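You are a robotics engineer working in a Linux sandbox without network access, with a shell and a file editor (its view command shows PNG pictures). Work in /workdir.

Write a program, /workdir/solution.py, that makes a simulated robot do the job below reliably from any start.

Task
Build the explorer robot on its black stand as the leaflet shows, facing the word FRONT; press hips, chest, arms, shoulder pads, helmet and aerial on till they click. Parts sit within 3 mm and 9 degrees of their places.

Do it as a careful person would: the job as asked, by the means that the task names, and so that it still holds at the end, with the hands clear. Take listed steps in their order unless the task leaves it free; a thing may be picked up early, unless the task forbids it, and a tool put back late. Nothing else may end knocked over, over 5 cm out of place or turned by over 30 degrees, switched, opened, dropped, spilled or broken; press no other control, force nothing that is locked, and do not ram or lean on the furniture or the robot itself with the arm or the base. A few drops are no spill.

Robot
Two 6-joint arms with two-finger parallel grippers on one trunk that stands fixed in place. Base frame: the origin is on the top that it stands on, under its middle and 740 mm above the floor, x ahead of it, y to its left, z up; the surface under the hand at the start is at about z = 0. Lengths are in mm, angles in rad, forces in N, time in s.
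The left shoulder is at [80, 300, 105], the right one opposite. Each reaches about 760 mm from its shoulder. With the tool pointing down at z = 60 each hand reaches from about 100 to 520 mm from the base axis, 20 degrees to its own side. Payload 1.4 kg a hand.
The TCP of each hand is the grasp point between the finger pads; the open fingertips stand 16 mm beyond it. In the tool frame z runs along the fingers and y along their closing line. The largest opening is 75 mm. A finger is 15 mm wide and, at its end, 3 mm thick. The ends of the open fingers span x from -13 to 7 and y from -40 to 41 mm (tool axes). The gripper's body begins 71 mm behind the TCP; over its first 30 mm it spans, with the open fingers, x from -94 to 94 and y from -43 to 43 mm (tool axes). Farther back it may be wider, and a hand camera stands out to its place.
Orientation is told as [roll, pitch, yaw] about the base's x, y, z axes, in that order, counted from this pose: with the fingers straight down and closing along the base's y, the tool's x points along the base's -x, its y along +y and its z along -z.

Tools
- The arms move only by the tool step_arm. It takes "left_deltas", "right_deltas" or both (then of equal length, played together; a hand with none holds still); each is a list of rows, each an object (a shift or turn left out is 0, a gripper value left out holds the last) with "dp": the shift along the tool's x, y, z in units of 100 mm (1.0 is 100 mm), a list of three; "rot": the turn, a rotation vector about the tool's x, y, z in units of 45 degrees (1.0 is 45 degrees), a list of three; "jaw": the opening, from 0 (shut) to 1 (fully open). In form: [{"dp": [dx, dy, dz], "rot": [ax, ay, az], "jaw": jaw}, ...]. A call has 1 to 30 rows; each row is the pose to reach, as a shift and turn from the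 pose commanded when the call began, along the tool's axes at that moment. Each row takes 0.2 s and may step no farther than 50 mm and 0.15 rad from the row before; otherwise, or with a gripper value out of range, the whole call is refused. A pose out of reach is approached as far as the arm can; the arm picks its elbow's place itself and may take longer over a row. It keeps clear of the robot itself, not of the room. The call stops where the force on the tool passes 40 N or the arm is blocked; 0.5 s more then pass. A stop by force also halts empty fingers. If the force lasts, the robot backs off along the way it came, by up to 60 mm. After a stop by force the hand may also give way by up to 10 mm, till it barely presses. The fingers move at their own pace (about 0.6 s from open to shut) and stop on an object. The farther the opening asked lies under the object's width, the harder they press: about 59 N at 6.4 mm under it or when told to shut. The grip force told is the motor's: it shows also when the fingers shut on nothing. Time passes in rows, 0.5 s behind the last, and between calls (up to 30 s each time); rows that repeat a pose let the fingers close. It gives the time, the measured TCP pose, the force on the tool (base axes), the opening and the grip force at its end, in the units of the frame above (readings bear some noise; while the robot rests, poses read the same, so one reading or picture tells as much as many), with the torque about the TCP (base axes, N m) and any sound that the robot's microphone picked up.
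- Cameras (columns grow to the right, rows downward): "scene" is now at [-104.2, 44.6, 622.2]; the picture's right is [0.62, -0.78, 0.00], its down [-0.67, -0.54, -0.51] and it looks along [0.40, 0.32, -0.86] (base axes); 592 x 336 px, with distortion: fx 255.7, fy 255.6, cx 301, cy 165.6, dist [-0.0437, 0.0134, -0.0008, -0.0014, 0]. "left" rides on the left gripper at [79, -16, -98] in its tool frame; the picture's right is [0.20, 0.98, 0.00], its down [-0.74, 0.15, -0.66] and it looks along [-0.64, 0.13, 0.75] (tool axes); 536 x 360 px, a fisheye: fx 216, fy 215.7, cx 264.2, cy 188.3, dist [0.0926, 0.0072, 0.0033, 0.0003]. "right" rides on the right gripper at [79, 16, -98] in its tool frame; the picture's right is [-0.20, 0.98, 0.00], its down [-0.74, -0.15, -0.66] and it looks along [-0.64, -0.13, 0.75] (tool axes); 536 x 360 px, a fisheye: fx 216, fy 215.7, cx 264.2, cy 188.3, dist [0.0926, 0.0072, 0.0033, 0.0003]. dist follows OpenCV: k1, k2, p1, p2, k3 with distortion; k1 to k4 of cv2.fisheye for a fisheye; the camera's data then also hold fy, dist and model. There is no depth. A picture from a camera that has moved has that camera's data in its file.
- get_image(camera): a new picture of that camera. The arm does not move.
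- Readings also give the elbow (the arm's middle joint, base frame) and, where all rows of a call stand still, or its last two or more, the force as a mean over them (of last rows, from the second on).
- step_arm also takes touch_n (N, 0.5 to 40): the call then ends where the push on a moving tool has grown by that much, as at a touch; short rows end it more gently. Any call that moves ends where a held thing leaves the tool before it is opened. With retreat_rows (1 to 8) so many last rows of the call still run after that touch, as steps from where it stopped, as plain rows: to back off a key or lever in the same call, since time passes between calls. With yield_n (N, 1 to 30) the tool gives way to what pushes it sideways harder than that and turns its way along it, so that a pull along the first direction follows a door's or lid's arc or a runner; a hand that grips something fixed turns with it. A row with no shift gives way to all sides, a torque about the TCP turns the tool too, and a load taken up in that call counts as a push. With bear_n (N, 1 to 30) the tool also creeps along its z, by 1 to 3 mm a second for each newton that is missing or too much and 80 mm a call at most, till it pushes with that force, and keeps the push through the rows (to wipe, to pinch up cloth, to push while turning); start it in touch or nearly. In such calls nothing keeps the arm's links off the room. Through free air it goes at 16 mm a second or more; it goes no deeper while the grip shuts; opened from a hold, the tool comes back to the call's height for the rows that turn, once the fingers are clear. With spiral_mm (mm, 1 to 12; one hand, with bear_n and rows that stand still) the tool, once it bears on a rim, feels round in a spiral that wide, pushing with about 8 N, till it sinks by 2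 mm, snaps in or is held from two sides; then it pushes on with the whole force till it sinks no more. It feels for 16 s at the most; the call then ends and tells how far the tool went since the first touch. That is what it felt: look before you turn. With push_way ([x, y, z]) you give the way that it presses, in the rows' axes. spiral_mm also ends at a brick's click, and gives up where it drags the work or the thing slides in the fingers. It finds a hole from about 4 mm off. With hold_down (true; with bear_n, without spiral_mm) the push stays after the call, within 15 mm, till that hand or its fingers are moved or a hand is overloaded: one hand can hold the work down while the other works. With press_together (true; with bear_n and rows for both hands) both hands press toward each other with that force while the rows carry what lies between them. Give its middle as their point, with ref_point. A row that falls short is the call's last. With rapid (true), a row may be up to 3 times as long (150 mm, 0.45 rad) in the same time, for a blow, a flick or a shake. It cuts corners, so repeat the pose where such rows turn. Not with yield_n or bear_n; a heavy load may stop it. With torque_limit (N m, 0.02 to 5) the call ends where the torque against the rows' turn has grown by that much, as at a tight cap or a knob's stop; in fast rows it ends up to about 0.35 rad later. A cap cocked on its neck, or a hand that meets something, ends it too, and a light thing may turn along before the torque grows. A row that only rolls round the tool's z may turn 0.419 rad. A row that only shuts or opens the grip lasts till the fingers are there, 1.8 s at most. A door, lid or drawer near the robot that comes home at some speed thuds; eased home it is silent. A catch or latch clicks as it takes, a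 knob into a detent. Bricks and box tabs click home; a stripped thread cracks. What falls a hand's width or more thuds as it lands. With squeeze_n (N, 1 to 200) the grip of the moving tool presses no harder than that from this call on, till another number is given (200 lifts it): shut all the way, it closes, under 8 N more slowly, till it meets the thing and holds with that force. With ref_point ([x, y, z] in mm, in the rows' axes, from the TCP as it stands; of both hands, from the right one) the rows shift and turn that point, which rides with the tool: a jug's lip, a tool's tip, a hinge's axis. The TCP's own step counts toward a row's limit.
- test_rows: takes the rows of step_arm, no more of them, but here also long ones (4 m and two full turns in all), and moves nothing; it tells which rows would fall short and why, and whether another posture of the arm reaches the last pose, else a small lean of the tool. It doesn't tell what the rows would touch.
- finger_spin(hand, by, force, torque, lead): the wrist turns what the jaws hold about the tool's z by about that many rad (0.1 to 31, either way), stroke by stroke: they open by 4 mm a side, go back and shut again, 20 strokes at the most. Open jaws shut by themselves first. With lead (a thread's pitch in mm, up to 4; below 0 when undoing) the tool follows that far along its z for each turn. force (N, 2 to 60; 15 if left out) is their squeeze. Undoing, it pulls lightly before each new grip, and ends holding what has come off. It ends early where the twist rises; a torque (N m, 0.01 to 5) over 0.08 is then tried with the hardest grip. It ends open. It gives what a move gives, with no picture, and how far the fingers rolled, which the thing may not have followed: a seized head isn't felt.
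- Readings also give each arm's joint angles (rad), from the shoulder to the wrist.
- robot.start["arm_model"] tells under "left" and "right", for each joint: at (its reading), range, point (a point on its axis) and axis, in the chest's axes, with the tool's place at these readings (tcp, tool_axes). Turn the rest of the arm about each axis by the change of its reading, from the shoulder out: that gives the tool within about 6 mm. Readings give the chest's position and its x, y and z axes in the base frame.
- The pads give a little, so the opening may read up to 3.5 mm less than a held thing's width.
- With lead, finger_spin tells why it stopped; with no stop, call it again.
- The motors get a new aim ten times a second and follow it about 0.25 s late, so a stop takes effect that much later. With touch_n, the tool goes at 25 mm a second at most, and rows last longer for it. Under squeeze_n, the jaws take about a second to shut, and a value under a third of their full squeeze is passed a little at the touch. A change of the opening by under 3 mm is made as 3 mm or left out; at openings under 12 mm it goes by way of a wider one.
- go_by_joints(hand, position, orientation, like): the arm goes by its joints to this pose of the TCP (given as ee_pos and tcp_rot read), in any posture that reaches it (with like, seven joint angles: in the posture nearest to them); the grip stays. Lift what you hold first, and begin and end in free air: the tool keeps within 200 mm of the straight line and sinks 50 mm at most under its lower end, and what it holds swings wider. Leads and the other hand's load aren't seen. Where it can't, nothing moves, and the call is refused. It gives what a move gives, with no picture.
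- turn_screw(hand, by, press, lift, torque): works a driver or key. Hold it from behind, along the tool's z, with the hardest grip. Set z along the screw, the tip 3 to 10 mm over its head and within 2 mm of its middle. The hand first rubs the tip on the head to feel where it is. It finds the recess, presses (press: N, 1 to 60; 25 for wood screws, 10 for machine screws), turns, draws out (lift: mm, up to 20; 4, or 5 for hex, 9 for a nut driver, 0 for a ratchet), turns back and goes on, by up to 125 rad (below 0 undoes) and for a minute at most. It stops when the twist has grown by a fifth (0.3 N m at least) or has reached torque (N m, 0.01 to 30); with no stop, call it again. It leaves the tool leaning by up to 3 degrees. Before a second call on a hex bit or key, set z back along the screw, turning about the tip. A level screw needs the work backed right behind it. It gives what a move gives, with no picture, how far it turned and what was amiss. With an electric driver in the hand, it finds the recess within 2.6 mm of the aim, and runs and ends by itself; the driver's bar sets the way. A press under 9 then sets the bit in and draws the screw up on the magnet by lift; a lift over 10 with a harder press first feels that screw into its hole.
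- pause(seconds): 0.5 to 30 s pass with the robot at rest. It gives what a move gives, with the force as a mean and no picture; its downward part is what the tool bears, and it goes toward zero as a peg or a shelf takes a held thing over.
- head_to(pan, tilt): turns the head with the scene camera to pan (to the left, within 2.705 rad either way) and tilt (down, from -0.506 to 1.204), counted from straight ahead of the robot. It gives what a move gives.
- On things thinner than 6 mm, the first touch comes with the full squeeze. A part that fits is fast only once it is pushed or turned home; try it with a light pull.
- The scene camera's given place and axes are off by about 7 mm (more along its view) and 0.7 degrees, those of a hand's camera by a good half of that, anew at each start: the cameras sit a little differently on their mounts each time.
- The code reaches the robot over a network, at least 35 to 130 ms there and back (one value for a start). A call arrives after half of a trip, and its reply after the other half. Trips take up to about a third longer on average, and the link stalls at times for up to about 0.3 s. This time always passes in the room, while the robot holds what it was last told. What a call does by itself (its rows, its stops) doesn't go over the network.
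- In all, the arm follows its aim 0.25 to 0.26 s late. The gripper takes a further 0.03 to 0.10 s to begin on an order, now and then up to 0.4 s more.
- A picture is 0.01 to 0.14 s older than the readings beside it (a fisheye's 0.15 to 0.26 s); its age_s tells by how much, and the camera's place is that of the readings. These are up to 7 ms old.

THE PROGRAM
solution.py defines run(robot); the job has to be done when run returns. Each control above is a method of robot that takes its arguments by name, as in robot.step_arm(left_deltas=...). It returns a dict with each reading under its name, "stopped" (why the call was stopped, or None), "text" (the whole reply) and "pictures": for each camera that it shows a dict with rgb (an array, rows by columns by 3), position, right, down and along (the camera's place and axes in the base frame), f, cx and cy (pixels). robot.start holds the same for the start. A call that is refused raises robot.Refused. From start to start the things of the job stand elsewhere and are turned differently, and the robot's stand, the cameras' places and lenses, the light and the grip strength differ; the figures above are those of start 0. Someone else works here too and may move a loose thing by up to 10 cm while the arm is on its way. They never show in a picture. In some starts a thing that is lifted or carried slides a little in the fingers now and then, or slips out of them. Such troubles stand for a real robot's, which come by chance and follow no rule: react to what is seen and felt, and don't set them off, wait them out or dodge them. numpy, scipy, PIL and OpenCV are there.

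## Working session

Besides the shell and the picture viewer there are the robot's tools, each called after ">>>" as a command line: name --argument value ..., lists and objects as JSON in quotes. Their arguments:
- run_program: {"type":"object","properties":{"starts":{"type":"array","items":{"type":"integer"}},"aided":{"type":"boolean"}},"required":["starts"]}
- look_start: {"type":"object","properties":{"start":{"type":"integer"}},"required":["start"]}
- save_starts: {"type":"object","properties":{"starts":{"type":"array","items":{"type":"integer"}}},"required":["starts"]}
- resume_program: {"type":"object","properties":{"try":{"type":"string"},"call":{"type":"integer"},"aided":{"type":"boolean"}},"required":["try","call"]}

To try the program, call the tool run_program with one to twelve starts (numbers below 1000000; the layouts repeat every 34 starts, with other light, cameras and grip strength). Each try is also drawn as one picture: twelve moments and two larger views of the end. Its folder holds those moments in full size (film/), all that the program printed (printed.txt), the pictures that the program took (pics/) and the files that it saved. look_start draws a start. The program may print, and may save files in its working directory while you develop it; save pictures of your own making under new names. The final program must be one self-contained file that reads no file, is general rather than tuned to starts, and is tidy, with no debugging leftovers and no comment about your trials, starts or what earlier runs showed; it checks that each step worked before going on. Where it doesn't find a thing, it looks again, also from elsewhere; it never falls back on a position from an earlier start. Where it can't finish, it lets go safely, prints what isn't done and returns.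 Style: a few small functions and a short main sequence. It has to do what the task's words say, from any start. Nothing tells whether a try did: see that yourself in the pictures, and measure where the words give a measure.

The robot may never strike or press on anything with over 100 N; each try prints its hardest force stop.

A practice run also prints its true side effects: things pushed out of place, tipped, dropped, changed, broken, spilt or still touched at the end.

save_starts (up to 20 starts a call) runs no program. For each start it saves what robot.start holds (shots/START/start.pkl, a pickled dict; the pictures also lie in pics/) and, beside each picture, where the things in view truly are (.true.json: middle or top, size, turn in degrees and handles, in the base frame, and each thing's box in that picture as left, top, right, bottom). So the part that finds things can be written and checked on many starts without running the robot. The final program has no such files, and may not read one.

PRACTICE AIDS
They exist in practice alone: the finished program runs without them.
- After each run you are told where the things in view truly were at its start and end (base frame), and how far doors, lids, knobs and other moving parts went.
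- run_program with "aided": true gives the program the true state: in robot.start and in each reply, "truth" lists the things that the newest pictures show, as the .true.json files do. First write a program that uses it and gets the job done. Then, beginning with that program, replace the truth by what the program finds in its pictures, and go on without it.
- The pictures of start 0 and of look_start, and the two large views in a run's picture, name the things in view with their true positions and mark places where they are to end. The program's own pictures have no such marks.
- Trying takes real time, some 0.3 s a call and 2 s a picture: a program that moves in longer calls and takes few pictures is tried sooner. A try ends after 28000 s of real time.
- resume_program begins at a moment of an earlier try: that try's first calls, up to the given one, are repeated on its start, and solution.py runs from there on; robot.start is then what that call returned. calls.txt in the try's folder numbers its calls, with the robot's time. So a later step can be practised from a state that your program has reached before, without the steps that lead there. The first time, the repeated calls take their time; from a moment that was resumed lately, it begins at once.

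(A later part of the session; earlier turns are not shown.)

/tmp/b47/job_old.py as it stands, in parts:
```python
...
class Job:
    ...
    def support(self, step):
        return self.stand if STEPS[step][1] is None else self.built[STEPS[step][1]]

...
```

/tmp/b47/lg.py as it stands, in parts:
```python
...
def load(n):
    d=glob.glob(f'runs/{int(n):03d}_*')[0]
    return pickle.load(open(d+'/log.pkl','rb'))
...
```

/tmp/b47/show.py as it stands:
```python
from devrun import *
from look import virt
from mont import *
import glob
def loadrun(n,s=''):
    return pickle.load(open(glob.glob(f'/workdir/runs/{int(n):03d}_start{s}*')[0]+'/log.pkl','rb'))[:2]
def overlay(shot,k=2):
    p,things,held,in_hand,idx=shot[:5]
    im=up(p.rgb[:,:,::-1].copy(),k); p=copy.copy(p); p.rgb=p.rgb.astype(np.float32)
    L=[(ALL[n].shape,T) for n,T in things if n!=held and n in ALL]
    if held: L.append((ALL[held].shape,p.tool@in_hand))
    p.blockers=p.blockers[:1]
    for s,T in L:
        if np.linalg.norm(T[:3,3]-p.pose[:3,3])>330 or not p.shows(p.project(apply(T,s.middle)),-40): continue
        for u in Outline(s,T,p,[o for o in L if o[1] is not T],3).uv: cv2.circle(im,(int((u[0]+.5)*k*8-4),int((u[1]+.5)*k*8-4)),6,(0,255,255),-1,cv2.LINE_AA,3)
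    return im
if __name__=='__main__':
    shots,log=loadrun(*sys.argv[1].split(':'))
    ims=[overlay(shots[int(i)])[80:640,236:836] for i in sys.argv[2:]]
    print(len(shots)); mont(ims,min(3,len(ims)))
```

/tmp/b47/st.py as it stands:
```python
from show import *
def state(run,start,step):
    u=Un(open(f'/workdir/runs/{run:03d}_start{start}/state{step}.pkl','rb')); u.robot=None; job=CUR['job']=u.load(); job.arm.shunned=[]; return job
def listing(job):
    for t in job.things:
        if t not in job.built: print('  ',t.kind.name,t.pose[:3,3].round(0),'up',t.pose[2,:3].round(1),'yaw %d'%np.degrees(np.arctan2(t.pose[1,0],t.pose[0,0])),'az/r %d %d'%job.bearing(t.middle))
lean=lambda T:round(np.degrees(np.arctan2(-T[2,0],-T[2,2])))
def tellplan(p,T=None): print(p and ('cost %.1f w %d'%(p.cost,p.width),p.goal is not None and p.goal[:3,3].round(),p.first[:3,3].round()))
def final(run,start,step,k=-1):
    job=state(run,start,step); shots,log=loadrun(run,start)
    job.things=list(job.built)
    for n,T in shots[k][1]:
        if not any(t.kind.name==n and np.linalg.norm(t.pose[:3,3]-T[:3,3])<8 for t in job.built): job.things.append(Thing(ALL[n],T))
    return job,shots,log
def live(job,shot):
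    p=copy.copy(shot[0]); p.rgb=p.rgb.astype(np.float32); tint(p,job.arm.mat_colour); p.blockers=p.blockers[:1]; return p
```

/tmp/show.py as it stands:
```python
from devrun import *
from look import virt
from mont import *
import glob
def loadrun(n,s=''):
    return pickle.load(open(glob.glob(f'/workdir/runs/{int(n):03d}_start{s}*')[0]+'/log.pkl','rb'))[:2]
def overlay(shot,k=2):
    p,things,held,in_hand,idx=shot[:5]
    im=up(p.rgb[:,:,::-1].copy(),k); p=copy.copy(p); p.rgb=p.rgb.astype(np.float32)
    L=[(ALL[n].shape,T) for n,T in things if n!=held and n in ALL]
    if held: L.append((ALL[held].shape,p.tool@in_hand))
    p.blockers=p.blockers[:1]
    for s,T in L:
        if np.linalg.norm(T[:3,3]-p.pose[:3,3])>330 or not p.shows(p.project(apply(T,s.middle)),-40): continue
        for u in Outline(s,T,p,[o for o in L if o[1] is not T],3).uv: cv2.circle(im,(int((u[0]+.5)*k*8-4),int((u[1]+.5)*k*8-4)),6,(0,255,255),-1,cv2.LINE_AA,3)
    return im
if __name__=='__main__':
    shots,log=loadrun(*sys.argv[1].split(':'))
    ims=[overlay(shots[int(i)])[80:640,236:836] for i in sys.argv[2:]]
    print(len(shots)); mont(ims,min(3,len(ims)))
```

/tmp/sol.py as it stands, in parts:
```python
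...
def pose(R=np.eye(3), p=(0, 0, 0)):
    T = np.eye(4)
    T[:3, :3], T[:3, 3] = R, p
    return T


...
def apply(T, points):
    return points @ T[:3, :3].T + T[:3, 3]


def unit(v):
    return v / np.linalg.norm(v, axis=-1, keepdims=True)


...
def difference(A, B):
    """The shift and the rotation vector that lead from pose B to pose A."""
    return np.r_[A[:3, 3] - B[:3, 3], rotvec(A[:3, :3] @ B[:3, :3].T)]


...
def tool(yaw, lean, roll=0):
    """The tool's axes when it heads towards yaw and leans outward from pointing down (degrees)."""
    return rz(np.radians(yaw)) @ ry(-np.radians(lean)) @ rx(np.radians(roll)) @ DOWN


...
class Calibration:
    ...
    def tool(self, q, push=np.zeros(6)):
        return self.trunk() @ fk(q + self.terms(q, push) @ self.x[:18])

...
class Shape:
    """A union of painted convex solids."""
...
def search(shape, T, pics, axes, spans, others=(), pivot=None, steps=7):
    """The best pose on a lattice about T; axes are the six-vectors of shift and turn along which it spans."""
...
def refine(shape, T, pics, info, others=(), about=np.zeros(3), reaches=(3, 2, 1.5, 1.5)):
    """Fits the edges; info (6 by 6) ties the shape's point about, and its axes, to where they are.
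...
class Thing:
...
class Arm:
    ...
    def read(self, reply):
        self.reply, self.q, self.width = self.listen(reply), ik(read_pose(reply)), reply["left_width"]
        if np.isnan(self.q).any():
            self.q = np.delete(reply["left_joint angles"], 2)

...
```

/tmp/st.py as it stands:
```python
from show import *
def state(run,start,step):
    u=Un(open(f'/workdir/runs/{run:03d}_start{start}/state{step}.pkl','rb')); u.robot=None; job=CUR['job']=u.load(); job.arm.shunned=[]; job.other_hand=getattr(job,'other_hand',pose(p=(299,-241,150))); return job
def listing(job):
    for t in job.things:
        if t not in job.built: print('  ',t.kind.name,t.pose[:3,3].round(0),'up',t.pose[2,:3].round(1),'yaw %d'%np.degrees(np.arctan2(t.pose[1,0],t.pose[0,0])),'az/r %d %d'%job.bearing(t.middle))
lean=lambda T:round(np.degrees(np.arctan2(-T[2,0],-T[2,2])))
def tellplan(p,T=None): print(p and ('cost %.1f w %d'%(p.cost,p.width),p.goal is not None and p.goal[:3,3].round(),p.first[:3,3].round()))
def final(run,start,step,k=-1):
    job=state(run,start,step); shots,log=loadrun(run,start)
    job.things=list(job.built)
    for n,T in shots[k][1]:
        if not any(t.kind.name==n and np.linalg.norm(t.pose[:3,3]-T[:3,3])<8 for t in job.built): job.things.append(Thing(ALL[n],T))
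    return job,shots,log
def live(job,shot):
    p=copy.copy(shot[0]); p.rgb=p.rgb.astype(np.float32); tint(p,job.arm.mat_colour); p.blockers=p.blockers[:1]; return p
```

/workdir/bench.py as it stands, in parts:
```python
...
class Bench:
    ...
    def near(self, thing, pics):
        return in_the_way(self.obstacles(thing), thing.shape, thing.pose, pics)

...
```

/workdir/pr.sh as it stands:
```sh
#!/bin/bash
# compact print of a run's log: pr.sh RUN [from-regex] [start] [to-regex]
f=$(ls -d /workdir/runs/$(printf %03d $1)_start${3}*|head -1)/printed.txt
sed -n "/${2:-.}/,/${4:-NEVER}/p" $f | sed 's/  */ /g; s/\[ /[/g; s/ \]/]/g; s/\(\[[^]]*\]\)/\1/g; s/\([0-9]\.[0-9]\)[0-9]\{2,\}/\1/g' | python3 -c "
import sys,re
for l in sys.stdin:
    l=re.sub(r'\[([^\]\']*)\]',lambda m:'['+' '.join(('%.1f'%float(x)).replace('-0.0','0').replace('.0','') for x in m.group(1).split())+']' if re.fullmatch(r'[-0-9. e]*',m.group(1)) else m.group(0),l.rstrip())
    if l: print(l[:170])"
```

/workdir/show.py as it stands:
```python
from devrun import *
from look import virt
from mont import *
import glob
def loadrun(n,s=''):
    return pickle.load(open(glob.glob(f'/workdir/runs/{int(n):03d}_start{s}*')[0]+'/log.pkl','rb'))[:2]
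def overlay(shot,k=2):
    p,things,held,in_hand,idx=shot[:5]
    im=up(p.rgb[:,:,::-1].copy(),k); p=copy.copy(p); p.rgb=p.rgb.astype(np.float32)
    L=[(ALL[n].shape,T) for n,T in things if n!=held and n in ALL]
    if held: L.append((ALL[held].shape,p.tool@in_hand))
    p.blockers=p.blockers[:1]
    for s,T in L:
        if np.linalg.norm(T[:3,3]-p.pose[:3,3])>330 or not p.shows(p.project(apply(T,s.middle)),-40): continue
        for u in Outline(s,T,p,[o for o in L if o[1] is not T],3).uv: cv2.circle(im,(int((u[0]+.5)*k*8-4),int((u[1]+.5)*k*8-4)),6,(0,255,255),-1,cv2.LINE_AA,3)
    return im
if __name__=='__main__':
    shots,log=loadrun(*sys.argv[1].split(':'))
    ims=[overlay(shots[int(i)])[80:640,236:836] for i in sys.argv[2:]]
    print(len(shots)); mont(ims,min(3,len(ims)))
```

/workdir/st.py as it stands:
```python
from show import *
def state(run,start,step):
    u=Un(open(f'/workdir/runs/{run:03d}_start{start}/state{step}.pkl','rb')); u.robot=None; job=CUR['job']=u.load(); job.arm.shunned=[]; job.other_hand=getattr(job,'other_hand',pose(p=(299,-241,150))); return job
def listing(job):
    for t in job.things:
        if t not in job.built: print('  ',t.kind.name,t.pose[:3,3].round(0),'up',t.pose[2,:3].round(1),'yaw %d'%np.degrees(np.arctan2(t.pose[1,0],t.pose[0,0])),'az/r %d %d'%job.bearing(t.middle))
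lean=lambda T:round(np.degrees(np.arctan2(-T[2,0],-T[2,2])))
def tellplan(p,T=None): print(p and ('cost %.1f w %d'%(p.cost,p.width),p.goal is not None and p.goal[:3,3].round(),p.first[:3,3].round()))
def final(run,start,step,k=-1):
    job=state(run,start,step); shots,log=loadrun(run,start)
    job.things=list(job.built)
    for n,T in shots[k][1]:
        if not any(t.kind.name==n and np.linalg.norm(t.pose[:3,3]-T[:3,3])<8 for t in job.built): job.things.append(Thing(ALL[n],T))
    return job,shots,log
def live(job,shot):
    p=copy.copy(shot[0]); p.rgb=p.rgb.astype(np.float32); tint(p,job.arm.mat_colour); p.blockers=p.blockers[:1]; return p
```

```bash
cd /workdir && cat > t100.py <<'E'
from st import *
rows=[]
for f in sorted(glob.glob('runs/0[45]*_start*/log.pkl')):
    try: shots,log=pickle.load(open(f,'rb'))[:2]
    except Exception as e: continue
    last=None
    for name,kw,r in log:
        if name=='step_arm' and 'squeeze_n' in kw and last is not None and not r['stopped']:
            rows.append((r['left_joint angles'][3],*(np.array(r['left_ee_pos'])-last['left_ee_pos']),kw['squeeze_n'],r['left_width']<last['left_width']-1))
        if 'left_ee_pos' in r: last=r
    del shots
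A=np.array(rows,float)
for a,b in zip([.4,.5,.6,.7,.8,1,1.3,1.7,2.1],[.5,.6,.7,.8,1,1.3,1.7,2.1,3.1]):
    m=(A[:,0]>=a)&(A[:,0]<b)&(A[:,5]>0)
    if m.any(): print(a,b,m.sum(),'dz mean %.1f sd %.1f max %.1f'%(A[m,3].mean(),A[m,3].std(),np.abs(A[m,3]).max()),'dxy rms %.1f'%np.sqrt((A[m,1:3]**2).sum(1).mean()))
E
python3 t100.py; ./pr.sh 54 "." 20 "^2 " | grep -v "^ H\|^ short\|^ S " | head -40
```

```text
0.4 0.5 16 dz mean 5.1 sd 5.4 max 14.1 dxy rms 2.4
0.5 0.6 26 dz mean 0.7 sd 4.3 max 12.2 dxy rms 1.7
0.6 0.7 8 dz mean 3.5 sd 2.5 max 7.7 dxy rms 2.5
0.7 0.8 15 dz mean 0.9 sd 2.3 max 7.2 dxy rms 1.6
0.8 1 14 dz mean 1.1 sd 0.8 max 2.2 dxy rms 1.2
1 1.3 19 dz mean 0.6 sd 0.4 max 1.3 dxy rms 1.0
1.3 1.7 66 dz mean 0.4 sd 0.6 max 2.1 dxy rms 0.7
1.7 2.1 57 dz mean 0.5 sd 0.2 max 1.0 dxy rms 0.7
2.1 3.1 112 dz mean 0.2 sd 0.3 max 1.6 dxy rms 0.5
found 22 missing ['helmet'] []
0 boot (call 26) wall 42 cpu 29
found 22 missing ['helmet'] []
 plan 6.5 w 28 lean 32.0
 seen boot 0.24 [0.1 -0.6 0 0 0 -0.1]
 gripped -1.4 share 0.34 in hand [0.5 0.3 -1.2 -0.6 1.9 0.6]
 engaged [-0.8 0.6 -7] [-0.8 -0.5 -15.7] [-1.1 -2 -0.1]
 down [1.2 1.1 70.4] [1.4 0.7 0.8] rot [0 -0.7 0.1]
 down [1.1 1.1 50.3] [0.1 0.1 0.6] rot [0.5 -0.1 -0.3]
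 mounted 0.39 [0.1 -0.3 0.5 0.1 0 1.2]
1 boot (call 75) wall 158 cpu 92
found 22 missing ['helmet'] []
 plan 15.9 w 52 lean 0.0
 seen boot 0.3 [-0.1 -0.1 0 0 0 0.2]
 gripped -1.1 share 0.35 in hand [1.4 0.5 0.1 0 0.1 0.4]
 seen boot 0.36 [-0.3 1.2 0 0 0 0.4]
 plan 6.0 w 28 lean 32.0
 seen boot 0.25 [-0.2 -0.1 0 0 0 0.2]
 gripped -1.4 share 0.37 in hand [-0.4 0.1 1.3 -0.2 0.3 0.5]
step 2: stopped in row 6 (left hand): the held thing left the tool; the commanded pose is now the measured one
found 22 missing ['helmet'] [('boot', 255.0, 105.0, [-0.0, 0.0, 1.0])]
 plan 8.7 w 28 lean 12.0
 seen boot 0.28 [-0.2 -0.2 0 0 0 0.1]
 gripped -1.1 share 0.38 in hand [0 0.3 -1.4 -0.1 0.2 0]
 engaged [0.8 0.4 -8] [1.1 -0.1 -15.4] [-1 -0.7 -0.6]
 down [-1.1 -1.3 72.6] [1.1 0.3 -0.3] rot [-0.3 -0.2 0.1]
 down [-0.9 -1.2 52.2] [1.7 0.4 0.4] rot [0.1 0 0.3]
 mounted 0.34 [-0.1 0.2 -1.6 0 -0.1 -0.2]
2 shin (call 174) wall 436 cpu 266
found 22 missing ['helmet'] []
 plan 3.8 w 28 lean 24.0
 seen shin 0.29 [0.2 -0.2 0 0 0 -0.4]
 gripped -1.1 share 0.35 in hand [-2.4 0.4 0.8 -0.5 -0.2 0.1]
 engaged [0 1.5 -5.8] [-0.1 0.7 -14.4] [-0.5 -1.7 -0.7]
 down [0.5 0.1 54.8] [1.2 0.7 -0.9] rot [-0.2 0.1 -0.3]
 down [0.2 0 33.9] [1.2 0.4 -0.1] rot [0.1 0.3 0]
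 mounted 0.43 [0.1 -0.5 1.1 0.2 0 0.2]
3 shin (call 223) wall 553 cpu 339
found 23 missing [] [('helmet', 341.0, 856.0, [-0.0, -0.0, 1.0])]
 plan 3.9 w 28 lean 32.0
```

```bash
cd /workdir && python3 - <<'E'
from st import *
shots,log=loadrun(54,21)
print([(i,s[4],s[2]) for i,s in enumerate(shots) if 483<=s[4]<=525])
print([(i,s[4],s[2]) for i,s in enumerate(shots) if 729<=s[4]<=750])
E
```

```text
[(131, 486, None), (132, 491, None), (133, 496, 'left arm'), (134, 500, None), (135, 502, None), (136, 507, None), (137, 511, 'left arm'), (138, 513, 'left arm'), (139, 518, 'left arm'), (140, 523, 'left arm')]
[(192, 729, None), (193, 732, None), (194, 737, None), (195, 741, 'aerial'), (196, 743, 'aerial')]
```

```bash
cd /workdir && python3 show.py 54:21 135 136 138 194 195 196
```

```text
231
```

View /workdir/v/a.png

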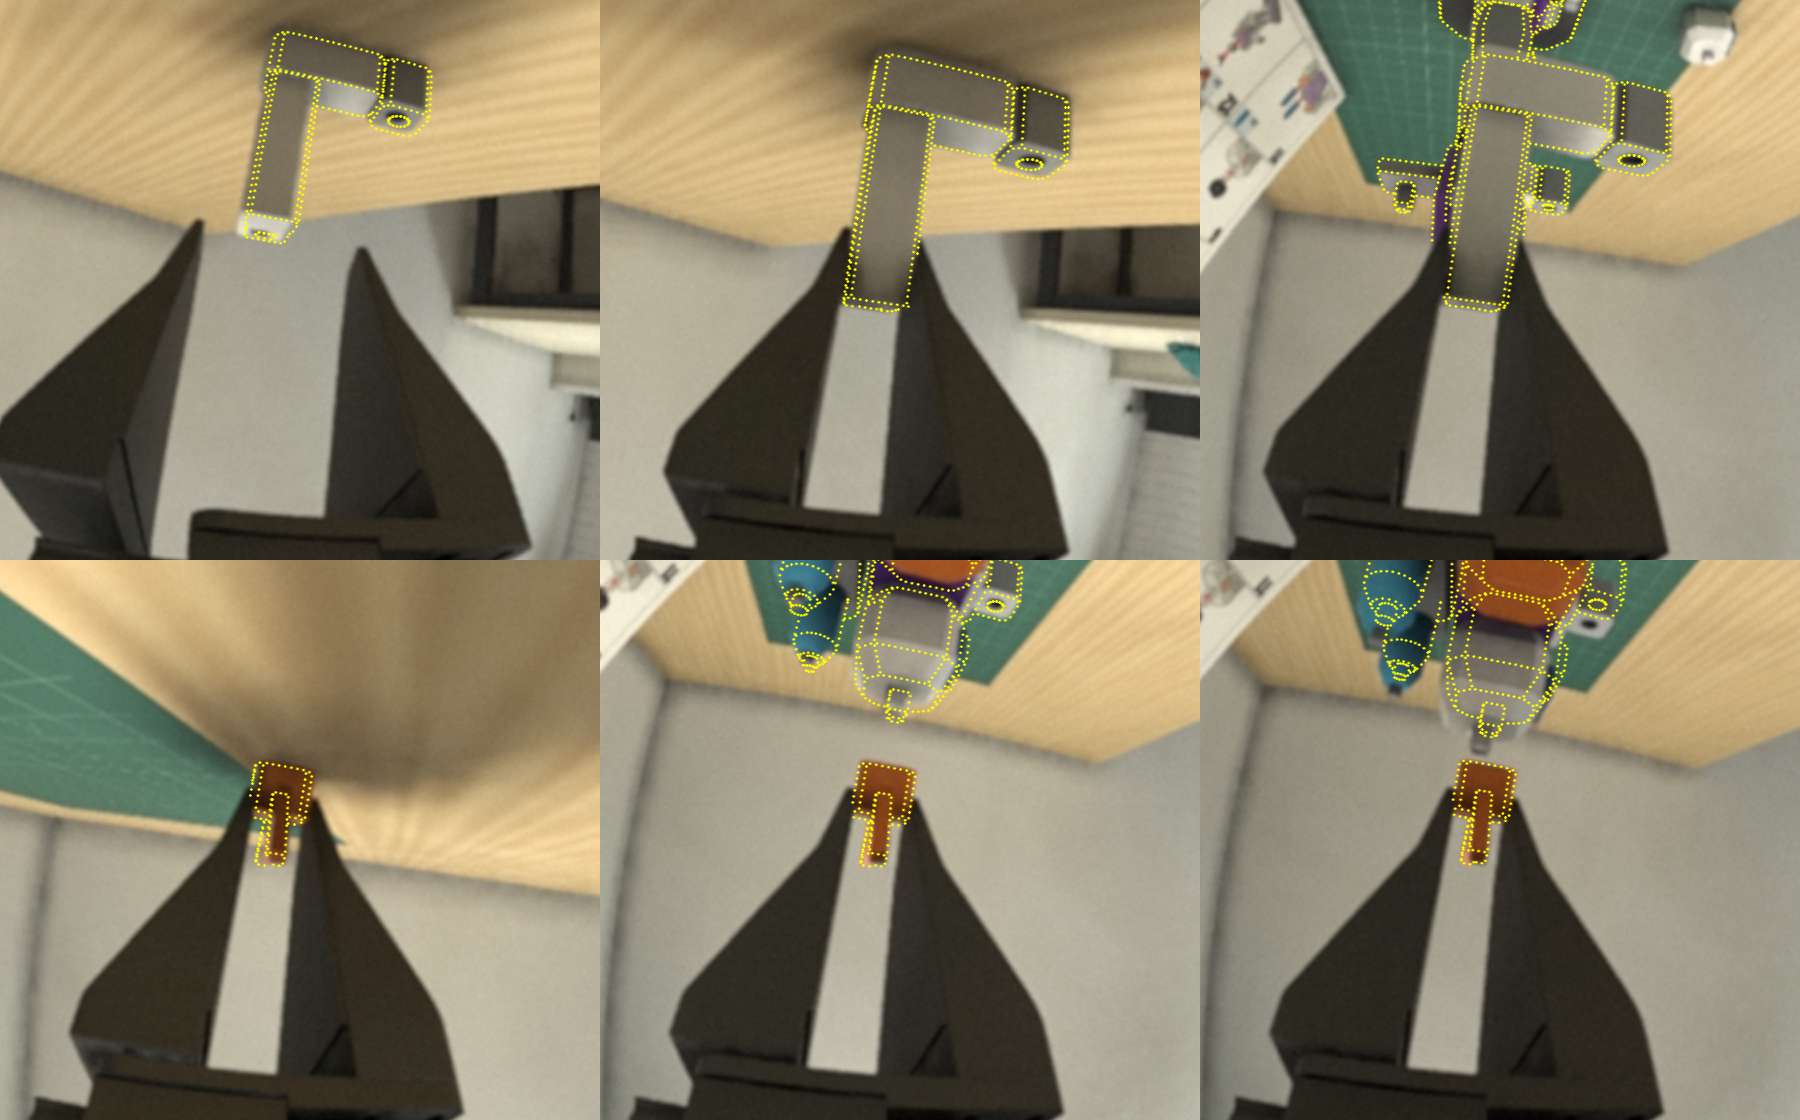

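```bash
cd /workdir && cat fit.py | sed -n 1,113p; for r in 50 51 52 53 54; do for d in runs/0${r}_start*; do s=${d##*start}; ./pr.sh $r . $s | awk -v t=$r:$s '/^[0-9]+ /{st=$1" "$2} /WHOLE/{w=$0; getline; n++; split($0,a,/[][]/); split(a[2],b," "); if (b[1]*b[1]+b[2]*b[2]>1.5) print t,st,w,"->",substr($0,1,34)} END{print t,"whole",n}'; done; done
```

```text
from shapes import *

class Outline:
    """Points on the edges of a shape that a picture can show, each with the paints expected on its two sides."""

    def __init__(self, shape, T, pic, others=(), spacing=3.0):
        eye = pic.pose[:3, 3]; self.pic = pic; shape = pic.own or shape
        facing = shape.planes @ (inv(T) @ pic.pose[:, 3]) > 0
        a, b, f, g = shape.edges.T
        sharp = np.einsum("ij,ij->i", shape.planes[f, :3], shape.planes[g, :3]) < .9
        a, b, f, g = shape.edges[(facing[f] != facing[g]) | (facing[f] & sharp)].T
        corners = pic.project(apply(T, shape.points))
        count = np.minimum(np.linalg.norm(corners[a] - corners[b], axis=1) / spacing + .65, 60).astype(int)
        part = (np.arange(count.sum()) - np.repeat(np.cumsum(count) - count, count) + .5) / np.repeat(count, count)
        a, b, f = (np.repeat(v, count) for v in (a, b, f))
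        P = apply(T, shape.points[a] + (shape.points[b] - shape.points[a]) * part[:, None])
        along = unit(shape.points[b] - shape.points[a]) @ T[:3, :3].T
        ray, far = unit(P - eye), np.linalg.norm(P - eye, axis=1)
        side = unit(np.cross(ray, along) + 1e-9)
        rays = unit(np.vstack([ray - side * .002, ray + side * .002]))
        reach, face = shape.cast(T, eye, rays)
        paint, own = np.where(reach < np.inf, shape.paint[face], ANY), reach < np.inf
        for other, U in [*others, *pic.blockers]:
            d, k = other.cast(U, eye, rays)
            paint, own, reach = np.where(d < reach, other.paint[k], paint), own & (reach <= d), np.minimum(d, reach)
        reach, face, paint, own = (v.reshape(2, -1) for v in (reach, face, paint, own))
        mine = own & (shape.solid[face] == shape.solid[f])
        seen = mine.any(0) & (mine | (reach > far * .985)).all(0)
        flush = own.all(0) & (paint[0] == paint[1]) & ((shape.planes[face[0], :3] * shape.planes[face[1], :3]).sum(1) > .9)
        uv = pic.project(P)
        keep = seen & ~flush & pic.shows(uv)
        self.points, self.uv, self.paint, self.source = P[keep], uv[keep], paint[:, keep], (a[keep], b[keep], part[keep])
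        step = pic.project(P + along * .1)[keep] - self.uv
        across = pic.project(P + side * .1)[keep] - self.uv
        self.normal = unit(step[:, ::-1] * [1, -1] + 1e-12)
        gain = (across * self.normal).sum(1) * 10
        self.normal *= np.sign(gain)[:, None]
        self.slope = side[keep] * np.abs(gain)[:, None]
        self.weight = np.where(self.paint[0] == self.paint[1], .3, 1.0)

    def motion(self, pivot):
        """Pixels that each edge point moves across its edge for a shift, and a turn about pivot, of the shape."""
        return np.hstack([self.slope, np.cross(self.points - pivot, self.slope)])

    def profile(self, reach):
        """How well the picture shows each edge, and how steeply its colour changes, at half-pixel steps across it."""
        n = int(2 * reach); s = np.arange(-n - 5, n + 6) / 2
        uv = self.uv[:, None] + self.normal[:, None] * s[:, None]
        along = self.normal[:, None, ::-1] * [1, -1]
        c = sum(sample(self.pic.rgb, uv + k * along) for k in (-1, 0, 1)) / 3
        cut = lambda v, k: v[:, 5 + k:v.shape[1] - 5 + k]
        level = np.sqrt(cut(c, 0).sum(-1) + 30) * .8
        fine, wide = (np.linalg.norm(cut(c, k) - cut(c, -k), axis=-1) / level for k in (2, 5))
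        peak = cut(np.pad(fine, ((0, 0), (5, 5)), "edge"), -2) + cut(np.pad(fine, ((0, 0), (5, 5)), "edge"), 2)
        strong = np.minimum(fine, wide) * np.clip(2 * fine / (peak + 1e-3), 0, 1.5) ** 2
        score = strong / (strong + 1.5)
        if self.pic.tints is not None:
            tints = sample(self.pic.tints, uv)
            for k, way in ((0, -4), (1, 4)):
                mine, facing = self.paint[k, :, None], self.paint[1 - k, :, None]
                like = likeness(cut(tints, way), np.where(mine == ANY, facing, mine))
                score *= np.where(mine == ANY, 1 - .5 * like * (facing != ANY), np.minimum(.15 + 1.4 * like, 1))
        return score, fine * level

    def misses(self, reach):
        """Pixels from each edge point to the edge that the picture shows, and how far that can be trusted."""
        score, fine = self.profile(reach + .5)
        s = (np.arange(fine.shape[1]) - fine.shape[1] // 2) / 2
        l, m, r = fine[:, :-2], fine[:, 1:-1], fine[:, 2:]
        value = score[:, 1:-1] * (m >= l) * (m > r)
        i, k = np.arange(len(m)), (value / (1 + (s[1:-1] / reach) ** 2)).argmax(1)
        l, m, r = l[i, k], m[i, k], r[i, k]
        return s[1:-1][k] + np.clip((r - l) / (2 * m - l - r + 1e-6), -1, 1) / 4, value[i, k] * self.weight

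def search(shape, T, pics, axes, spans, others=(), pivot=None, steps=7):
    """The best pose on a lattice about T; axes are the six-vectors of shift and turn along which it spans."""
    pivot = apply(T, shape.middle) if pivot is None else pivot
    lattice = np.stack(np.meshgrid(*[np.linspace(-s, s, 2 * steps + 1) for s in spans]), -1).reshape(-1, len(spans)) @ axes
    total = np.zeros(len(lattice))
    for pic in pics:
        line = Outline(shape, T, pic, others, 4.0)
        if len(line.uv):
            offset = np.rint(2 * line.motion(pivot) @ lattice.T).astype(int)
            n = min(np.abs(offset).max() + 1, 120)
            score = line.profile(n / 2)[0]
            width = int(n / steps / 2) * 2 + 1
            score = cv2.blur(cv2.dilate(score, np.ones((1, width), np.uint8)), (width, 1))
            total += line.weight @ np.take_along_axis(score, np.clip(offset, -n, n) + n, 1)
    return moved(T, lattice[total.argmax()], pivot)

def refine(shape, T, pics, info, others=(), about=np.zeros(3), reaches=(3, 2, 1.5, 1.5)):
    """Fits the edges; info (6 by 6) ties the shape's point about, and its axes, to where they are.

    Gives the pose, the share of edges found and their number."""
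    anchor = T @ pose(p=about)
    for reach in reaches:
        pivot = apply(T, about); J, e, w, full = [np.zeros((0, 6))], [[]], [[]], [[]]
        for pic in pics:
            line = Outline(shape, T, pic, others)
            if len(line.uv):
                miss, trust = line.misses(reach)
                J.append(line.motion(pivot)); e.append(miss); w.append(trust); full.append(line.weight)
        J, e, w, full = (np.concatenate(v) for v in (J, e, w, full))
        d, off = np.zeros(6), difference(anchor, T @ pose(p=about))
        for scale in (reach / 2, reach / 3, reach / 3):
            W = w / (1 + ((e - J @ d) / scale) ** 2) ** 2
            d = np.linalg.solve(J.T * W @ J + info, J.T * W @ e + info @ off)
        T = moved(T, d, pivot)
    return T, float(W.sum() / (full.sum() + 3)), float(full.sum())

LEVEL = np.eye(6)[[0, 1, 5]]
STANDING = np.diag([1e-2, 1e-2, 1e4, 1e7, 1e7, 3.0])
LEANING = np.diag([1e-2, 1e-2, 3, 300, 300, 3.0])
50:12 whole 
51:0 whole 9
51:10 9 right  WHOLE 0.23 36.2 [0.1 0.1 1.5] ->  S 0.22 40.8 [0 1.4 0.1] at [-3.5 
51:10 whole 2
51:12 whole 10
51:9 whole 1
52:12 whole 
52:13 whole 7
52:14 12 shoulder  WHOLE 0.09 183.2 [0.1 -0.1 0.5] ->  S 0.12 509.4 [1.9 -2 0.9] at [-0.
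52:14 14 tank  WHOLE 0.09 61.0 [-0.1 0 0.1] ->  S 0.18 670.3 [-1.7 1.6 1.3] at [0
52:14 whole 7
52:9 whole 
53:15 whole 1
53:16 whole 8
53:17 whole 
53:18 17 aerial  WHOLE 0.1 151.6 [0.1 0.1 -1.6] ->  S 0.12 444.6 [-5 5.2 -0.7] at [-0
53:18 17 aerial  WHOLE 0.02 142.5 [0 0 0] ->  S 0.14 577.0 [-0.1 -2.2 -2] at [0
53:18 18 lantern  WHOLE 0.1 163.8 [0.1 0 0.4] ->  S 0.2 825.5 [5.4 -3.4 0.8] at [-0
53:18 whole 11
54:20 whole 2
54:21 14 tank  WHOLE 0.07 76.0 [0.1 0 -0.5] ->  S 0.13 620.7 [-0.7 1.8 0.1] at [1
54:21 14 tank  WHOLE 0.05 44.0 [0 0 0.3] ->  S 0.11 835.3 [-0.6 -2 -0.3] at [-
54:21 14 tank  WHOLE 0.09 42.0 [-0.1 0.1 -0.4] ->  S 0.19 990.1 [0.9 1.2 0.2] at [1 
54:21 17 aerial  WHOLE 0.07 115.7 [0.2 -0.2 1.5] ->  S 0.2 446.4 [-1.3 -2.9 -0.5] at [
54:21 18 lantern  WHOLE 0.05 164.6 [0 0 0.1] ->  S 0.22 839.6 [0.6 2.6 0] at [2.7 
54:21 whole 14
```

```bash
cd /workdir && cat > t101.py <<'E'
from st import *
import re
def sights(run,start):
    shots,log=loadrun(run,start)
    marks=[(int(m[1]),int(m[2])) for m in re.finditer(r'^(\d+) .*\(call (\d+)\)',open(f'runs/{run:03d}_start{start}/printed.txt').read(),re.M)]
    for i,s in enumerate(shots):
        step=max([k for k,c in marks if c<=s[4]],default=None)
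        if step is None or step<6 or not s[2] or s[2]!=STEPS[step][0].name: continue
        job=state(run,start,step); seat=job.seat(); T=s[0].tool@s[3]
        if np.linalg.norm((T-seat.at(seat.entry))[:3,3])>30: continue
        for t in job.things:
            c=[U for n,U in s[1] if n==t.kind.name]; t.pose=min(c,key=lambda U:np.linalg.norm((U-t.pose)[:3,3])) if c else t.pose
        job.things=job.all(STAND)+job.built
        pic=live(job,s); pic.blockers=pic.blockers+[(ALL[s[2]].shape,T)]
        yield i,step,job,seat,pic
tie = np.diag([10, 10, 30, 1e7, 1e7, 1e3])
f=lambda T,P:np.array2string(difference(T,P)[[0,1,2,5]]*[1,1,1,57],precision=1,floatmode='fixed')
if __name__=='__main__':
  for a in sys.argv[1:]:
    for i,step,job,seat,pic in sights(*map(int,a.split(':'))):
        place,shape=seat.support.pose,seat.support.shape; others=job.near(seat.support,[pic])
        T,share,count=refine(shape,place,[pic],tie,others)
        ray=unit(seat.at()[:3,3]-pic.pose[:3,3]); side=unit(np.cross(ray,Z)); axes=np.array([np.r_[side,0*Z],np.r_[np.cross(side,ray),0*Z]])
        U,s2,c2=refine(shape,search(shape,place,[pic],axes,(4,4),others),[pic],tie,others)
        parts=job.things; figure = Shape(*[(paint, apply(inv(place) @ t.pose, np.array(points))) for t in parts for paint, points in t.shape.solids])
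        V,s3,c3=refine(figure, search(figure, place, [pic], axes, (4,4)), [pic], tie)
        if share<.15 or np.linalg.norm((T-U)[:3,3])>.8 or np.linalg.norm((T-V)[:3,3])>1.2:
            print(a,i,step,'ray z %.2f'%ray[2],'grid',pic.grid is not None and np.sqrt(np.diag(pic.grid[1])[:3]).round(1),'| %.2f %3d'%(share,count),f(T,place),'| %.2f'%s2,f(U,place),'| %.2f'%s3,f(V,place),flush=True)
E
(python3 t101.py 53:18 52:14 54:20 > /tmp/a.txt &  python3 t101.py 54:21 53:16 52:13 > /tmp/b.txt; wait); cat /tmp/a.txt /tmp/b.txt
```

```text
53:18 113 14 ray z -0.65 grid [1.5 1.9 1.4] | 0.22  55 [-0.1  0.0 -0.0  0.2] | 0.43 [-0.9 -0.9 -0.1 -0.3] | 0.18 [ 0.3  0.3 -0.0  0.0]
53:18 114 14 ray z -0.58 grid [1.1 1.3 1. ] | 0.15  27 [-0.0  0.0 -0.0 -0.2] | 0.25 [-1.4 -1.8 -0.0 -0.4] | 0.15 [-0.1  0.2 -0.4  0.3]
53:18 115 14 ray z -0.58 grid [1.  1.3 1. ] | 0.12  23 [ 0.0 -0.0  0.0  0.2] | 0.08 [ 1.2  0.5  0.9 -0.1] | 0.17 [ 0.0 -0.0  0.5  0.1]
53:18 116 14 ray z -0.53 grid [0.8 1.1 0.8] | 0.05  13 [-0.0  0.0 -0.0  0.0] | 0.11 [ 3.1  0.4  3.4 -0.1] | 0.15 [-0.2  0.1  0.0 -0.1]
53:18 120 15 ray z -0.69 grid [1.2 1.6 0.8] | 0.12  33 [ 0.0 -0.0  0.0  0.1] | 0.29 [-0.2 -1.8  0.4  1.1] | 0.19 [ 0.0 -0.1  0.4 -0.2]
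53:18 121 15 ray z -0.63 grid [1.  1.3 0.7] | 0.22  12 [ 0.0 -0.0  0.0  0.0] | 0.18 [2.2 3.4 0.9 0.1] | 0.19 [-0.1 -0.2  0.4 -0.1]
53:18 122 15 ray z -0.61 grid False | 0.19  13 [ 0.0 -0.0  0.0 -0.0] | 0.21 [1.5 2.5 0.5 0.1] | 0.17 [-0.3 -0.5  0.5 -0.2]
53:18 126 16 ray z -0.57 grid False | 0.21 203 [ 0.1 -0.3  0.1  0.0] | 0.29 [-0.6 -1.2  0.0 -0.0] | 0.17 [-0.4  0.1 -0.0 -0.1]
53:18 183 17 ray z -0.03 grid False | 0.10 151 [ 0.1  0.1  0.0 -1.6] | 0.15 [ 0.6  1.0 -1.8  1.0] | 0.17 [ 0.9  1.5 -2.2  1.4]
53:18 184 17 ray z 0.08 grid False | 0.12 132 [ 0.1  0.1 -0.0 -1.1] | 0.18 [ 0.2  0.1 -1.2 -1.1] | 0.15 [-0.2 -0.6 -1.1 -1.4]
53:18 186 17 ray z 0.08 grid False | 0.02 142 [-0.0 -0.0 -0.0  0.0] | 0.16 [-0.8 -1.4 -1.2 -0.2] | 0.16 [-0.6 -1.4 -1.1 -0.0]
53:18 187 17 ray z 0.19 grid False | 0.07 119 [0.0 0.0 0.0 0.1] | 0.18 [ 0.7  0.3 -1.8 -0.6] | 0.15 [ 0.8  0.5 -1.2 -0.3]
53:18 191 18 ray z -0.77 grid [0.8 0.8 0.7] | 0.10 163 [0.1 0.0 0.0 0.4] | 0.09 [ 0.9 -0.6  0.7 -0.0] | 0.17 [ 3.1 -3.5  2.6  1.0]
53:18 192 18 ray z -0.73 grid [0.7 0.7 0.6] | 0.13 146 [ 0.1 -0.0  0.0  1.2] | 0.27 [ 0.7 -0.7  0.7  0.8] | 0.28 [ 0.7 -0.7  0.6  0.9]
53:18 193 18 ray z -0.74 grid [0.6 0.5 0.5] | 0.19 153 [ 0.1 -0.1  0.1  0.2] | 0.26 [ 0.7 -0.2  0.7  0.3] | 0.25 [ 0.5 -0.4  0.5  0.4]
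53:18 197 19 ray z -0.80 grid [1.2 1.4 1.8] | 0.33 138 [-0.2  0.3 -0.0  0.6] | 0.39 [-0.3  0.5 -0.0  0.7] | 0.20 [ 0.3 -1.9 -0.3  0.6]
53:18 198 19 ray z -0.77 grid [1.1 1.3 1.7] | 0.31 133 [-0.1  0.0 -0.0 -0.1] | 0.31 [-0.1  0.0 -0.0 -0.1] | 0.20 [ 0.2 -1.7 -0.3  0.7]
52:14 123 10 ray z -0.56 grid [1.  1.4 1.2] | 0.30  85 [-0.0  0.1  0.0 -0.5] | 0.24 [-0.4 -0.4 -0.9 -0.3] | 0.28 [0.0 0.2 0.1 0.3]
52:14 124 10 ray z -0.55 grid [1.  1.3 1.1] | 0.31  90 [-0.0  0.0  0.0 -0.1] | 0.34 [ 0.4  0.5  0.9 -0.1] | 0.28 [0.1 0.2 0.4 0.1]
52:14 161 12 ray z -0.50 grid [1.4 1.4 1.3] | 0.09 183 [ 0.1 -0.0  0.0  0.4] | 0.25 [ 1.5 -1.5 -0.1  1.5] | 0.12 [ 1.9 -1.8 -0.1  1.0]
52:14 185 14 ray z -0.65 grid False | 0.09  61 [-0.1 -0.0 -0.0  0.1] | 0.20 [-0.9  0.4 -1.2  0.5] | 0.18 [-0.7  0.1 -0.7  0.3]
52:14 186 14 ray z -0.59 grid False | 0.18  32 [ 0.1 -0.1  0.1  1.2] | 0.22 [ 0.2 -0.8  0.9 -1.2] | 0.18 [ 0.8 -0.0  0.4  0.7]
52:14 187 14 ray z -0.56 grid [0.8 1.3 0.7] | 0.02  25 [ 0.0 -0.0  0.0  0.1] | 0.08 [2.2 1.3 1.9 0.3] | 0.17 [ 0.3 -0.6  0.4  0.5]
52:14 193 15 ray z -0.59 grid [0.9 1.1 0.6] | 0.34   8 [ 0.0 -0.0  0.0 -0.1] | 0.32 [-0.8 -1.5 -0.0  0.2] | 0.19 [-0.0 -0.1  0.1 -0.1]
54:21 155 11 ray z -0.60 grid [1.5 1.5 1.2] | 0.15 252 [ 0.4 -0.5 -0.1 -0.5] | 0.28 [-0.1 -1.0 -0.9 -0.7] | 0.21 [-0.2 -1.0 -0.9 -0.6]
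54:21 177 14 ray z -0.71 grid False | 0.07  76 [ 0.1  0.0  0.0 -0.5] | 0.53 [-0.8  1.3 -1.3 -0.3] | 0.21 [-0.4  1.4 -1.3  0.2]
54:21 178 14 ray z -0.65 grid [1.2 1.9 1.4] | 0.05  44 [0.0 0.0 0.0 0.3] | 0.30 [-1.1  0.8 -1.7  1.2] | 0.08 [-1.1 -0.7 -0.6 -0.1]
54:21 179 14 ray z -0.62 grid False | 0.10  41 [-0.1  0.0 -0.0 -0.4] | 0.31 [ 0.5  1.2 -0.5  0.3] | 0.20 [ 1.0  1.2 -0.5  0.2]
54:21 185 15 ray z -0.63 grid [1.1 1.2 0.6] | 0.10  12 [-0.0  0.0 -0.0 -0.0] | 0.18 [-0.3  0.1 -0.4 -0.1] | 0.16 [-0.0 -0.1 -0.1  0.1]
54:21 189 16 ray z -0.63 grid False | 0.19 207 [-0.2 -0.0 -0.1 -0.4] | 0.21 [-0.7 -0.6 -0.4 -0.3] | 0.19 [-0.6 -0.4 -0.4 -0.2]
54:21 195 17 ray z -0.41 grid [3.7 5.3 7.4] | 0.07 115 [ 0.2 -0.2  0.0  1.5] | 0.24 [ 0.4 -1.4 -1.6  0.1] | 0.20 [ 0.3 -1.4 -1.6 -0.6]
54:21 196 17 ray z -0.36 grid [5.1 3.3 6.9] | 0.05 126 [ 0.0 -0.0  0.0  0.3] | 0.08 [ 2.3 -0.2  3.7  1.0] | 0.08 [ 1.8  0.3  3.8 -0.4]
54:21 213 17 ray z -0.38 grid [3.2 2.1 2.8] | 0.14 119 [ 0.2 -0.1  0.0 -0.1] | 0.20 [ 0.6 -0.2  0.5  0.1] | 0.18 [0.4 0.3 1.0 0.1]
54:21 218 18 ray z -0.76 grid [0.8 1.  0.7] | 0.05 157 [ 0.0 -0.0  0.0  0.1] | 0.21 [ 0.5  2.8 -0.1  0.4] | 0.22 [0.6 2.6 0.1 0.0]
54:21 224 19 ray z -0.81 grid [1.4 1.8 2.2] | 0.27 132 [ 0.1 -0.4 -0.0 -0.1] | 0.30 [ 0.3 -0.6 -0.0  0.1] | 0.16 [ 1.0 -2.2 -0.3  0.0]
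54:21 225 19 ray z -0.78 grid [1.3 1.5 1.9] | 0.31 126 [-0.1 -0.2 -0.0  0.1] | 0.31 [-0.1 -0.2 -0.0  0.1] | 0.14 [ 0.6 -1.8 -0.4  0.1]
54:21 226 19 ray z -0.79 grid [1.4 1.6 2. ] | 0.31 126 [-0.1 -0.2 -0.0 -0.1] | 0.31 [-0.1 -0.2 -0.0 -0.1] | 0.14 [ 0.6 -1.8 -0.5  0.2]
54:21 227 19 ray z -0.76 grid [1.4 1.4 1.7] | 0.31 116 [-0.1  0.1 -0.0 -0.2] | 0.25 [0.2 0.1 0.3 0.3] | 0.13 [ 0.9 -1.6 -0.4 -0.2]Traceback (most recent call last):
  File "/workdir/t101.py", line 20, in <module>
    for i,step,job,seat,pic in sights(*map(int,a.split(':'))):
                               ~~~~~~^^^^^^^^^^^^^^^^^^^^^^^^
  File "/workdir/t101.py", line 4, in sights
    shots,log=loadrun(run,start)
              ~~~~~~~^^^^^^^^^^^
  File "/workdir/show.py", line 6, in loadrun
    return pickle.load(open(glob.glob(f'/workdir/runs/{int(n):03d}_start{s}*')[0]+'/log.pkl','rb'))[:2]
                       ~~~~^^^^^^^^^^^^^^^^^^^^^^^^^^^^^^^^^^^^^^^^^^^^^^^^^^^^^^^^^^^^^^^^^^^^^^^
FileNotFoundError: [Errno 2] No such file or directory: '/workdir/runs/053_start16/log.pkl'
```

```bash
cd /workdir && ls runs/05*/log.pkl runs/04*/log.pkl | tr '\n' ' '; cat > t102.py <<'E'
from t101 import *
for a in sys.argv[1:]:
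    run,start=map(int,a.split(':')); shots,log=loadrun(run,start); last={}
    for i,step,job,seat,pic in sights(run,start):
        if step not in (6,8,9,10,13,16): continue
        shape,T=pic.blockers[-1]; pic.blockers=pic.blockers[:1]; H=shots[i][3]
        grip,ray=inv(H)[:3,3],unit(pic.tool[:3,3]-pic.pose[:3,3])
        others=job.near(Thing(seat.kind,T),[pic])
        U,share,count=refine(shape,T,[pic],np.diag([.02,.02,.02,1e5,1e5,1e5]),others,grip,(4,3,2,1.5,1.5))
        lv=lambda T:apply(inv(seat.at())@T,seat.kind.mouth)-seat.kind.mouth
        last.setdefault(step,[]).append((round(float((U-T)[:3,3]@ray),1),lv(T)-[0,0,seat.entry],lv(U)-[0,0,seat.entry],share))
    for step,v in last.items():
        print(a,step,seat and STEPS[step][0].name,'along ray',[x[0] for x in v][:6],'last',v[-1][1].round(1),'->',v[-1][2].round(1),'%.2f'%v[-1][3],flush=True)
E
(python3 t102.py 53:18 52:14 54:20 > /tmp/a.txt &  python3 t102.py 54:21 52:13 51:12 51:0 > /tmp/b.txt; wait); cat /tmp/a.txt /tmp/b.txt
```

```text
runs/040_start0/log.pkl runs/040_start10/log.pkl runs/040_start11/log.pkl runs/040_start12/log.pkl runs/040_start5/log.pkl runs/040_start9/log.pkl runs/041_start10/log.pkl runs/042_start10/log.pkl runs/043_start10/log.pkl runs/044_start10/log.pkl runs/045_start10/log.pkl runs/046_start10/log.pkl runs/047_start10/log.pkl runs/048_start0/log.pkl runs/048_start10/log.pkl runs/048_start11/log.pkl runs/048_start12/log.pkl runs/048_start9/log.pkl runs/051_start0/log.pkl runs/051_start10/log.pkl runs/051_start12/log.pkl runs/051_start9/log.pkl runs/052_start12/log.pkl runs/052_start13/log.pkl runs/052_start14/log.pkl runs/052_start9/log.pkl runs/053_start15/log.pkl runs/053_start17/log.pkl runs/053_start18/log.pkl runs/054_start20/log.pkl runs/054_start21/log.pkl 53:18 6 hips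 along ray [-1.0, -1.0, -0.9] last [-1.  -0.3 -9.3] -> [-0.2 -0.1 -8.8] 0.30
53:18 8 chest along ray [0.1, 0.1, 0.2] last [  0.5   0.  -10.6] -> [  0.3  -0.  -10.7] 0.33
53:18 9 right arm along ray [-0.4, -0.3, -0.8] last [-1.  -1.1 -9.8] -> [-0.3 -0.9 -9.5] 0.27
53:18 10 left arm along ray [-2.5, -0.9, -0.9] last [-1.8 -0.3 -9.3] -> [-1.  -0.2 -8.8] 0.34
53:18 13 backpack along ray [0.7, 0.2, -0.0] last [-0.8 -1.2 -9.4] -> [-1.1 -1.3 -9.4] 0.21
53:18 16 helmet along ray [1.0, 0.8, 0.8] last [ 0.7 -0.7 -9.8] -> [  0.6   0.1 -10.1] 0.40
52:14 6 hips along ray [-1.1, -1.2, -1.4] last [ -1.2   0.1 -10.4] -> [-0.1  0.4 -9.4] 0.34
52:14 8 chest along ray [0.5, 0.4, 0.2] last [  0.1  -0.1 -11.2] -> [  0.1   0.  -11.4] 0.33
52:14 9 right arm along ray [0.4, 0.1, 1.9] last [ -1.   -1.3 -10.5] -> [ -3.   -1.5 -10.8] 0.30
52:14 10 left arm along ray [-6.3, -0.5, -0.3, -0.4, -0.4, -0.5] last [-0.9 -1.4 -8.3] -> [ 0.8 -0.4 -7.5] 0.30
52:14 13 backpack along ray [1.2, 0.8, -2.6] last [  1.5  -0.2 -11.6] -> [ 3.9 -1.7 -9.4] 0.16
52:14 16 helmet along ray [0.1, 0.0, 0.2] last [  0.3  -0.4 -10.1] -> [  0.2  -0.2 -10.2] 0.37
54:20 6 hips along ray [-0.3, -0.1, -0.2] last [-0.5  0.3 -9.4] -> [-0.3  0.3 -9.3] 0.36
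54:20 8 chest along ray [-0.7, 0.0, 0.2] last [-0.3  0.2 -6.6] -> [-0.5  0.2 -6.8] 0.21
54:20 9 right arm along ray [1.1, 0.9, 0.4] last [ -1.6  -1.  -10.7] -> [ -2.   -1.1 -10.8] 0.34
54:20 10 left arm along ray [-0.9, -0.9, -0.9] last [-0.  -0.4 -7. ] -> [ 0.8  0.  -6.6] 0.37
54:21 6 hips along ray [-0.6, -0.7, -0.7] last [-0.6  0.2 -9.7] -> [-0.1  0.2 -9.2] 0.33
54:21 8 chest along ray [-0.8, -0.2, -0.2, -0.4, -0.3] last [-0.1  0.4 -8.5] -> [ 0.1  0.5 -8.2] 0.17
54:21 9 right arm along ray [-0.9, -0.9, -2.4] last [ -1.3  -1.3 -10.4] -> [ 0.8 -0.3 -9.4] 0.31
54:21 10 left arm along ray [-1.1, -0.8, 0.5, -0.1, -0.3, -0.2] last [-4.4 -2.  -4.9] -> [-1.2 -1.1 -3.5] 0.18
54:21 13 backpack along ray [0.9, 0.3, 0.1] last [  0.4  -0.2 -12.2] -> [  0.2  -0.2 -12.3] 0.24
54:21 16 helmet along ray [0.7, 0.1, 0.4] last [ 0.3  0.5 -9.3] -> [ 0.1  0.9 -9.6] 0.35
52:13 6 hips along ray [-0.5, -0.6, -0.6] last [ -0.9   0.2 -10. ] -> [-0.4  0.3 -9.7] 0.35
52:13 8 chest along ray [2.9, 2.7, 2.7, 2.6] last [ 2.1  0.7 -6.7] -> [-0.5  0.3 -6.9] 0.24
52:13 9 right arm along ray [1.2, 0.7, 1.9] last [ -0.6  -0.8 -11.6] -> [ -2.3  -1.5 -12.2] 0.23
52:13 10 left arm along ray [-1.6, -0.5, -1.2] last [-2.7 -1.7 -5.1] -> [-1.6 -1.5 -4.7] 0.22
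52:13 13 backpack along ray [1.0, 0.3, -1.7] last [  0.1  -0.6 -11.6] -> [ 2.4 -1.4 -9.7] 0.17
52:13 16 helmet along ray [0.5, 0.3, 0.2] last [ 0.3 -0.7 -8.1] -> [ 0.3 -0.6 -8.2] 0.35
51:12 6 hips along ray [-0.2, -0.2, -0.2, -0.4, -0.3, -0.4] last [-0.2 -0.5 -9.2] -> [ 0.1 -0.4 -9. ] 0.28
51:12 8 chest along ray [1.2, 1.2, 1.1] last [ 1.4  0.2 -9.1] -> [ 0.4 -0.  -9.7] 0.26
51:0 6 hips along ray [-0.7, -0.6, -0.6] last [ -1.    0.1 -10. ] -> [-0.5  0.3 -9.6] 0.33
51:0 8 chest along ray [1.2, 1.1, 1.1] last [ 1.1 -0.  -9. ] -> [ 0.1 -0.2 -9.6] 0.33
51:0 9 right arm along ray [0.1, 0.3, 0.3, -2.5, 0.1] last [ 3.  -0.9 42.8] -> [ 2.9 -0.8 42.8] 0.32
```

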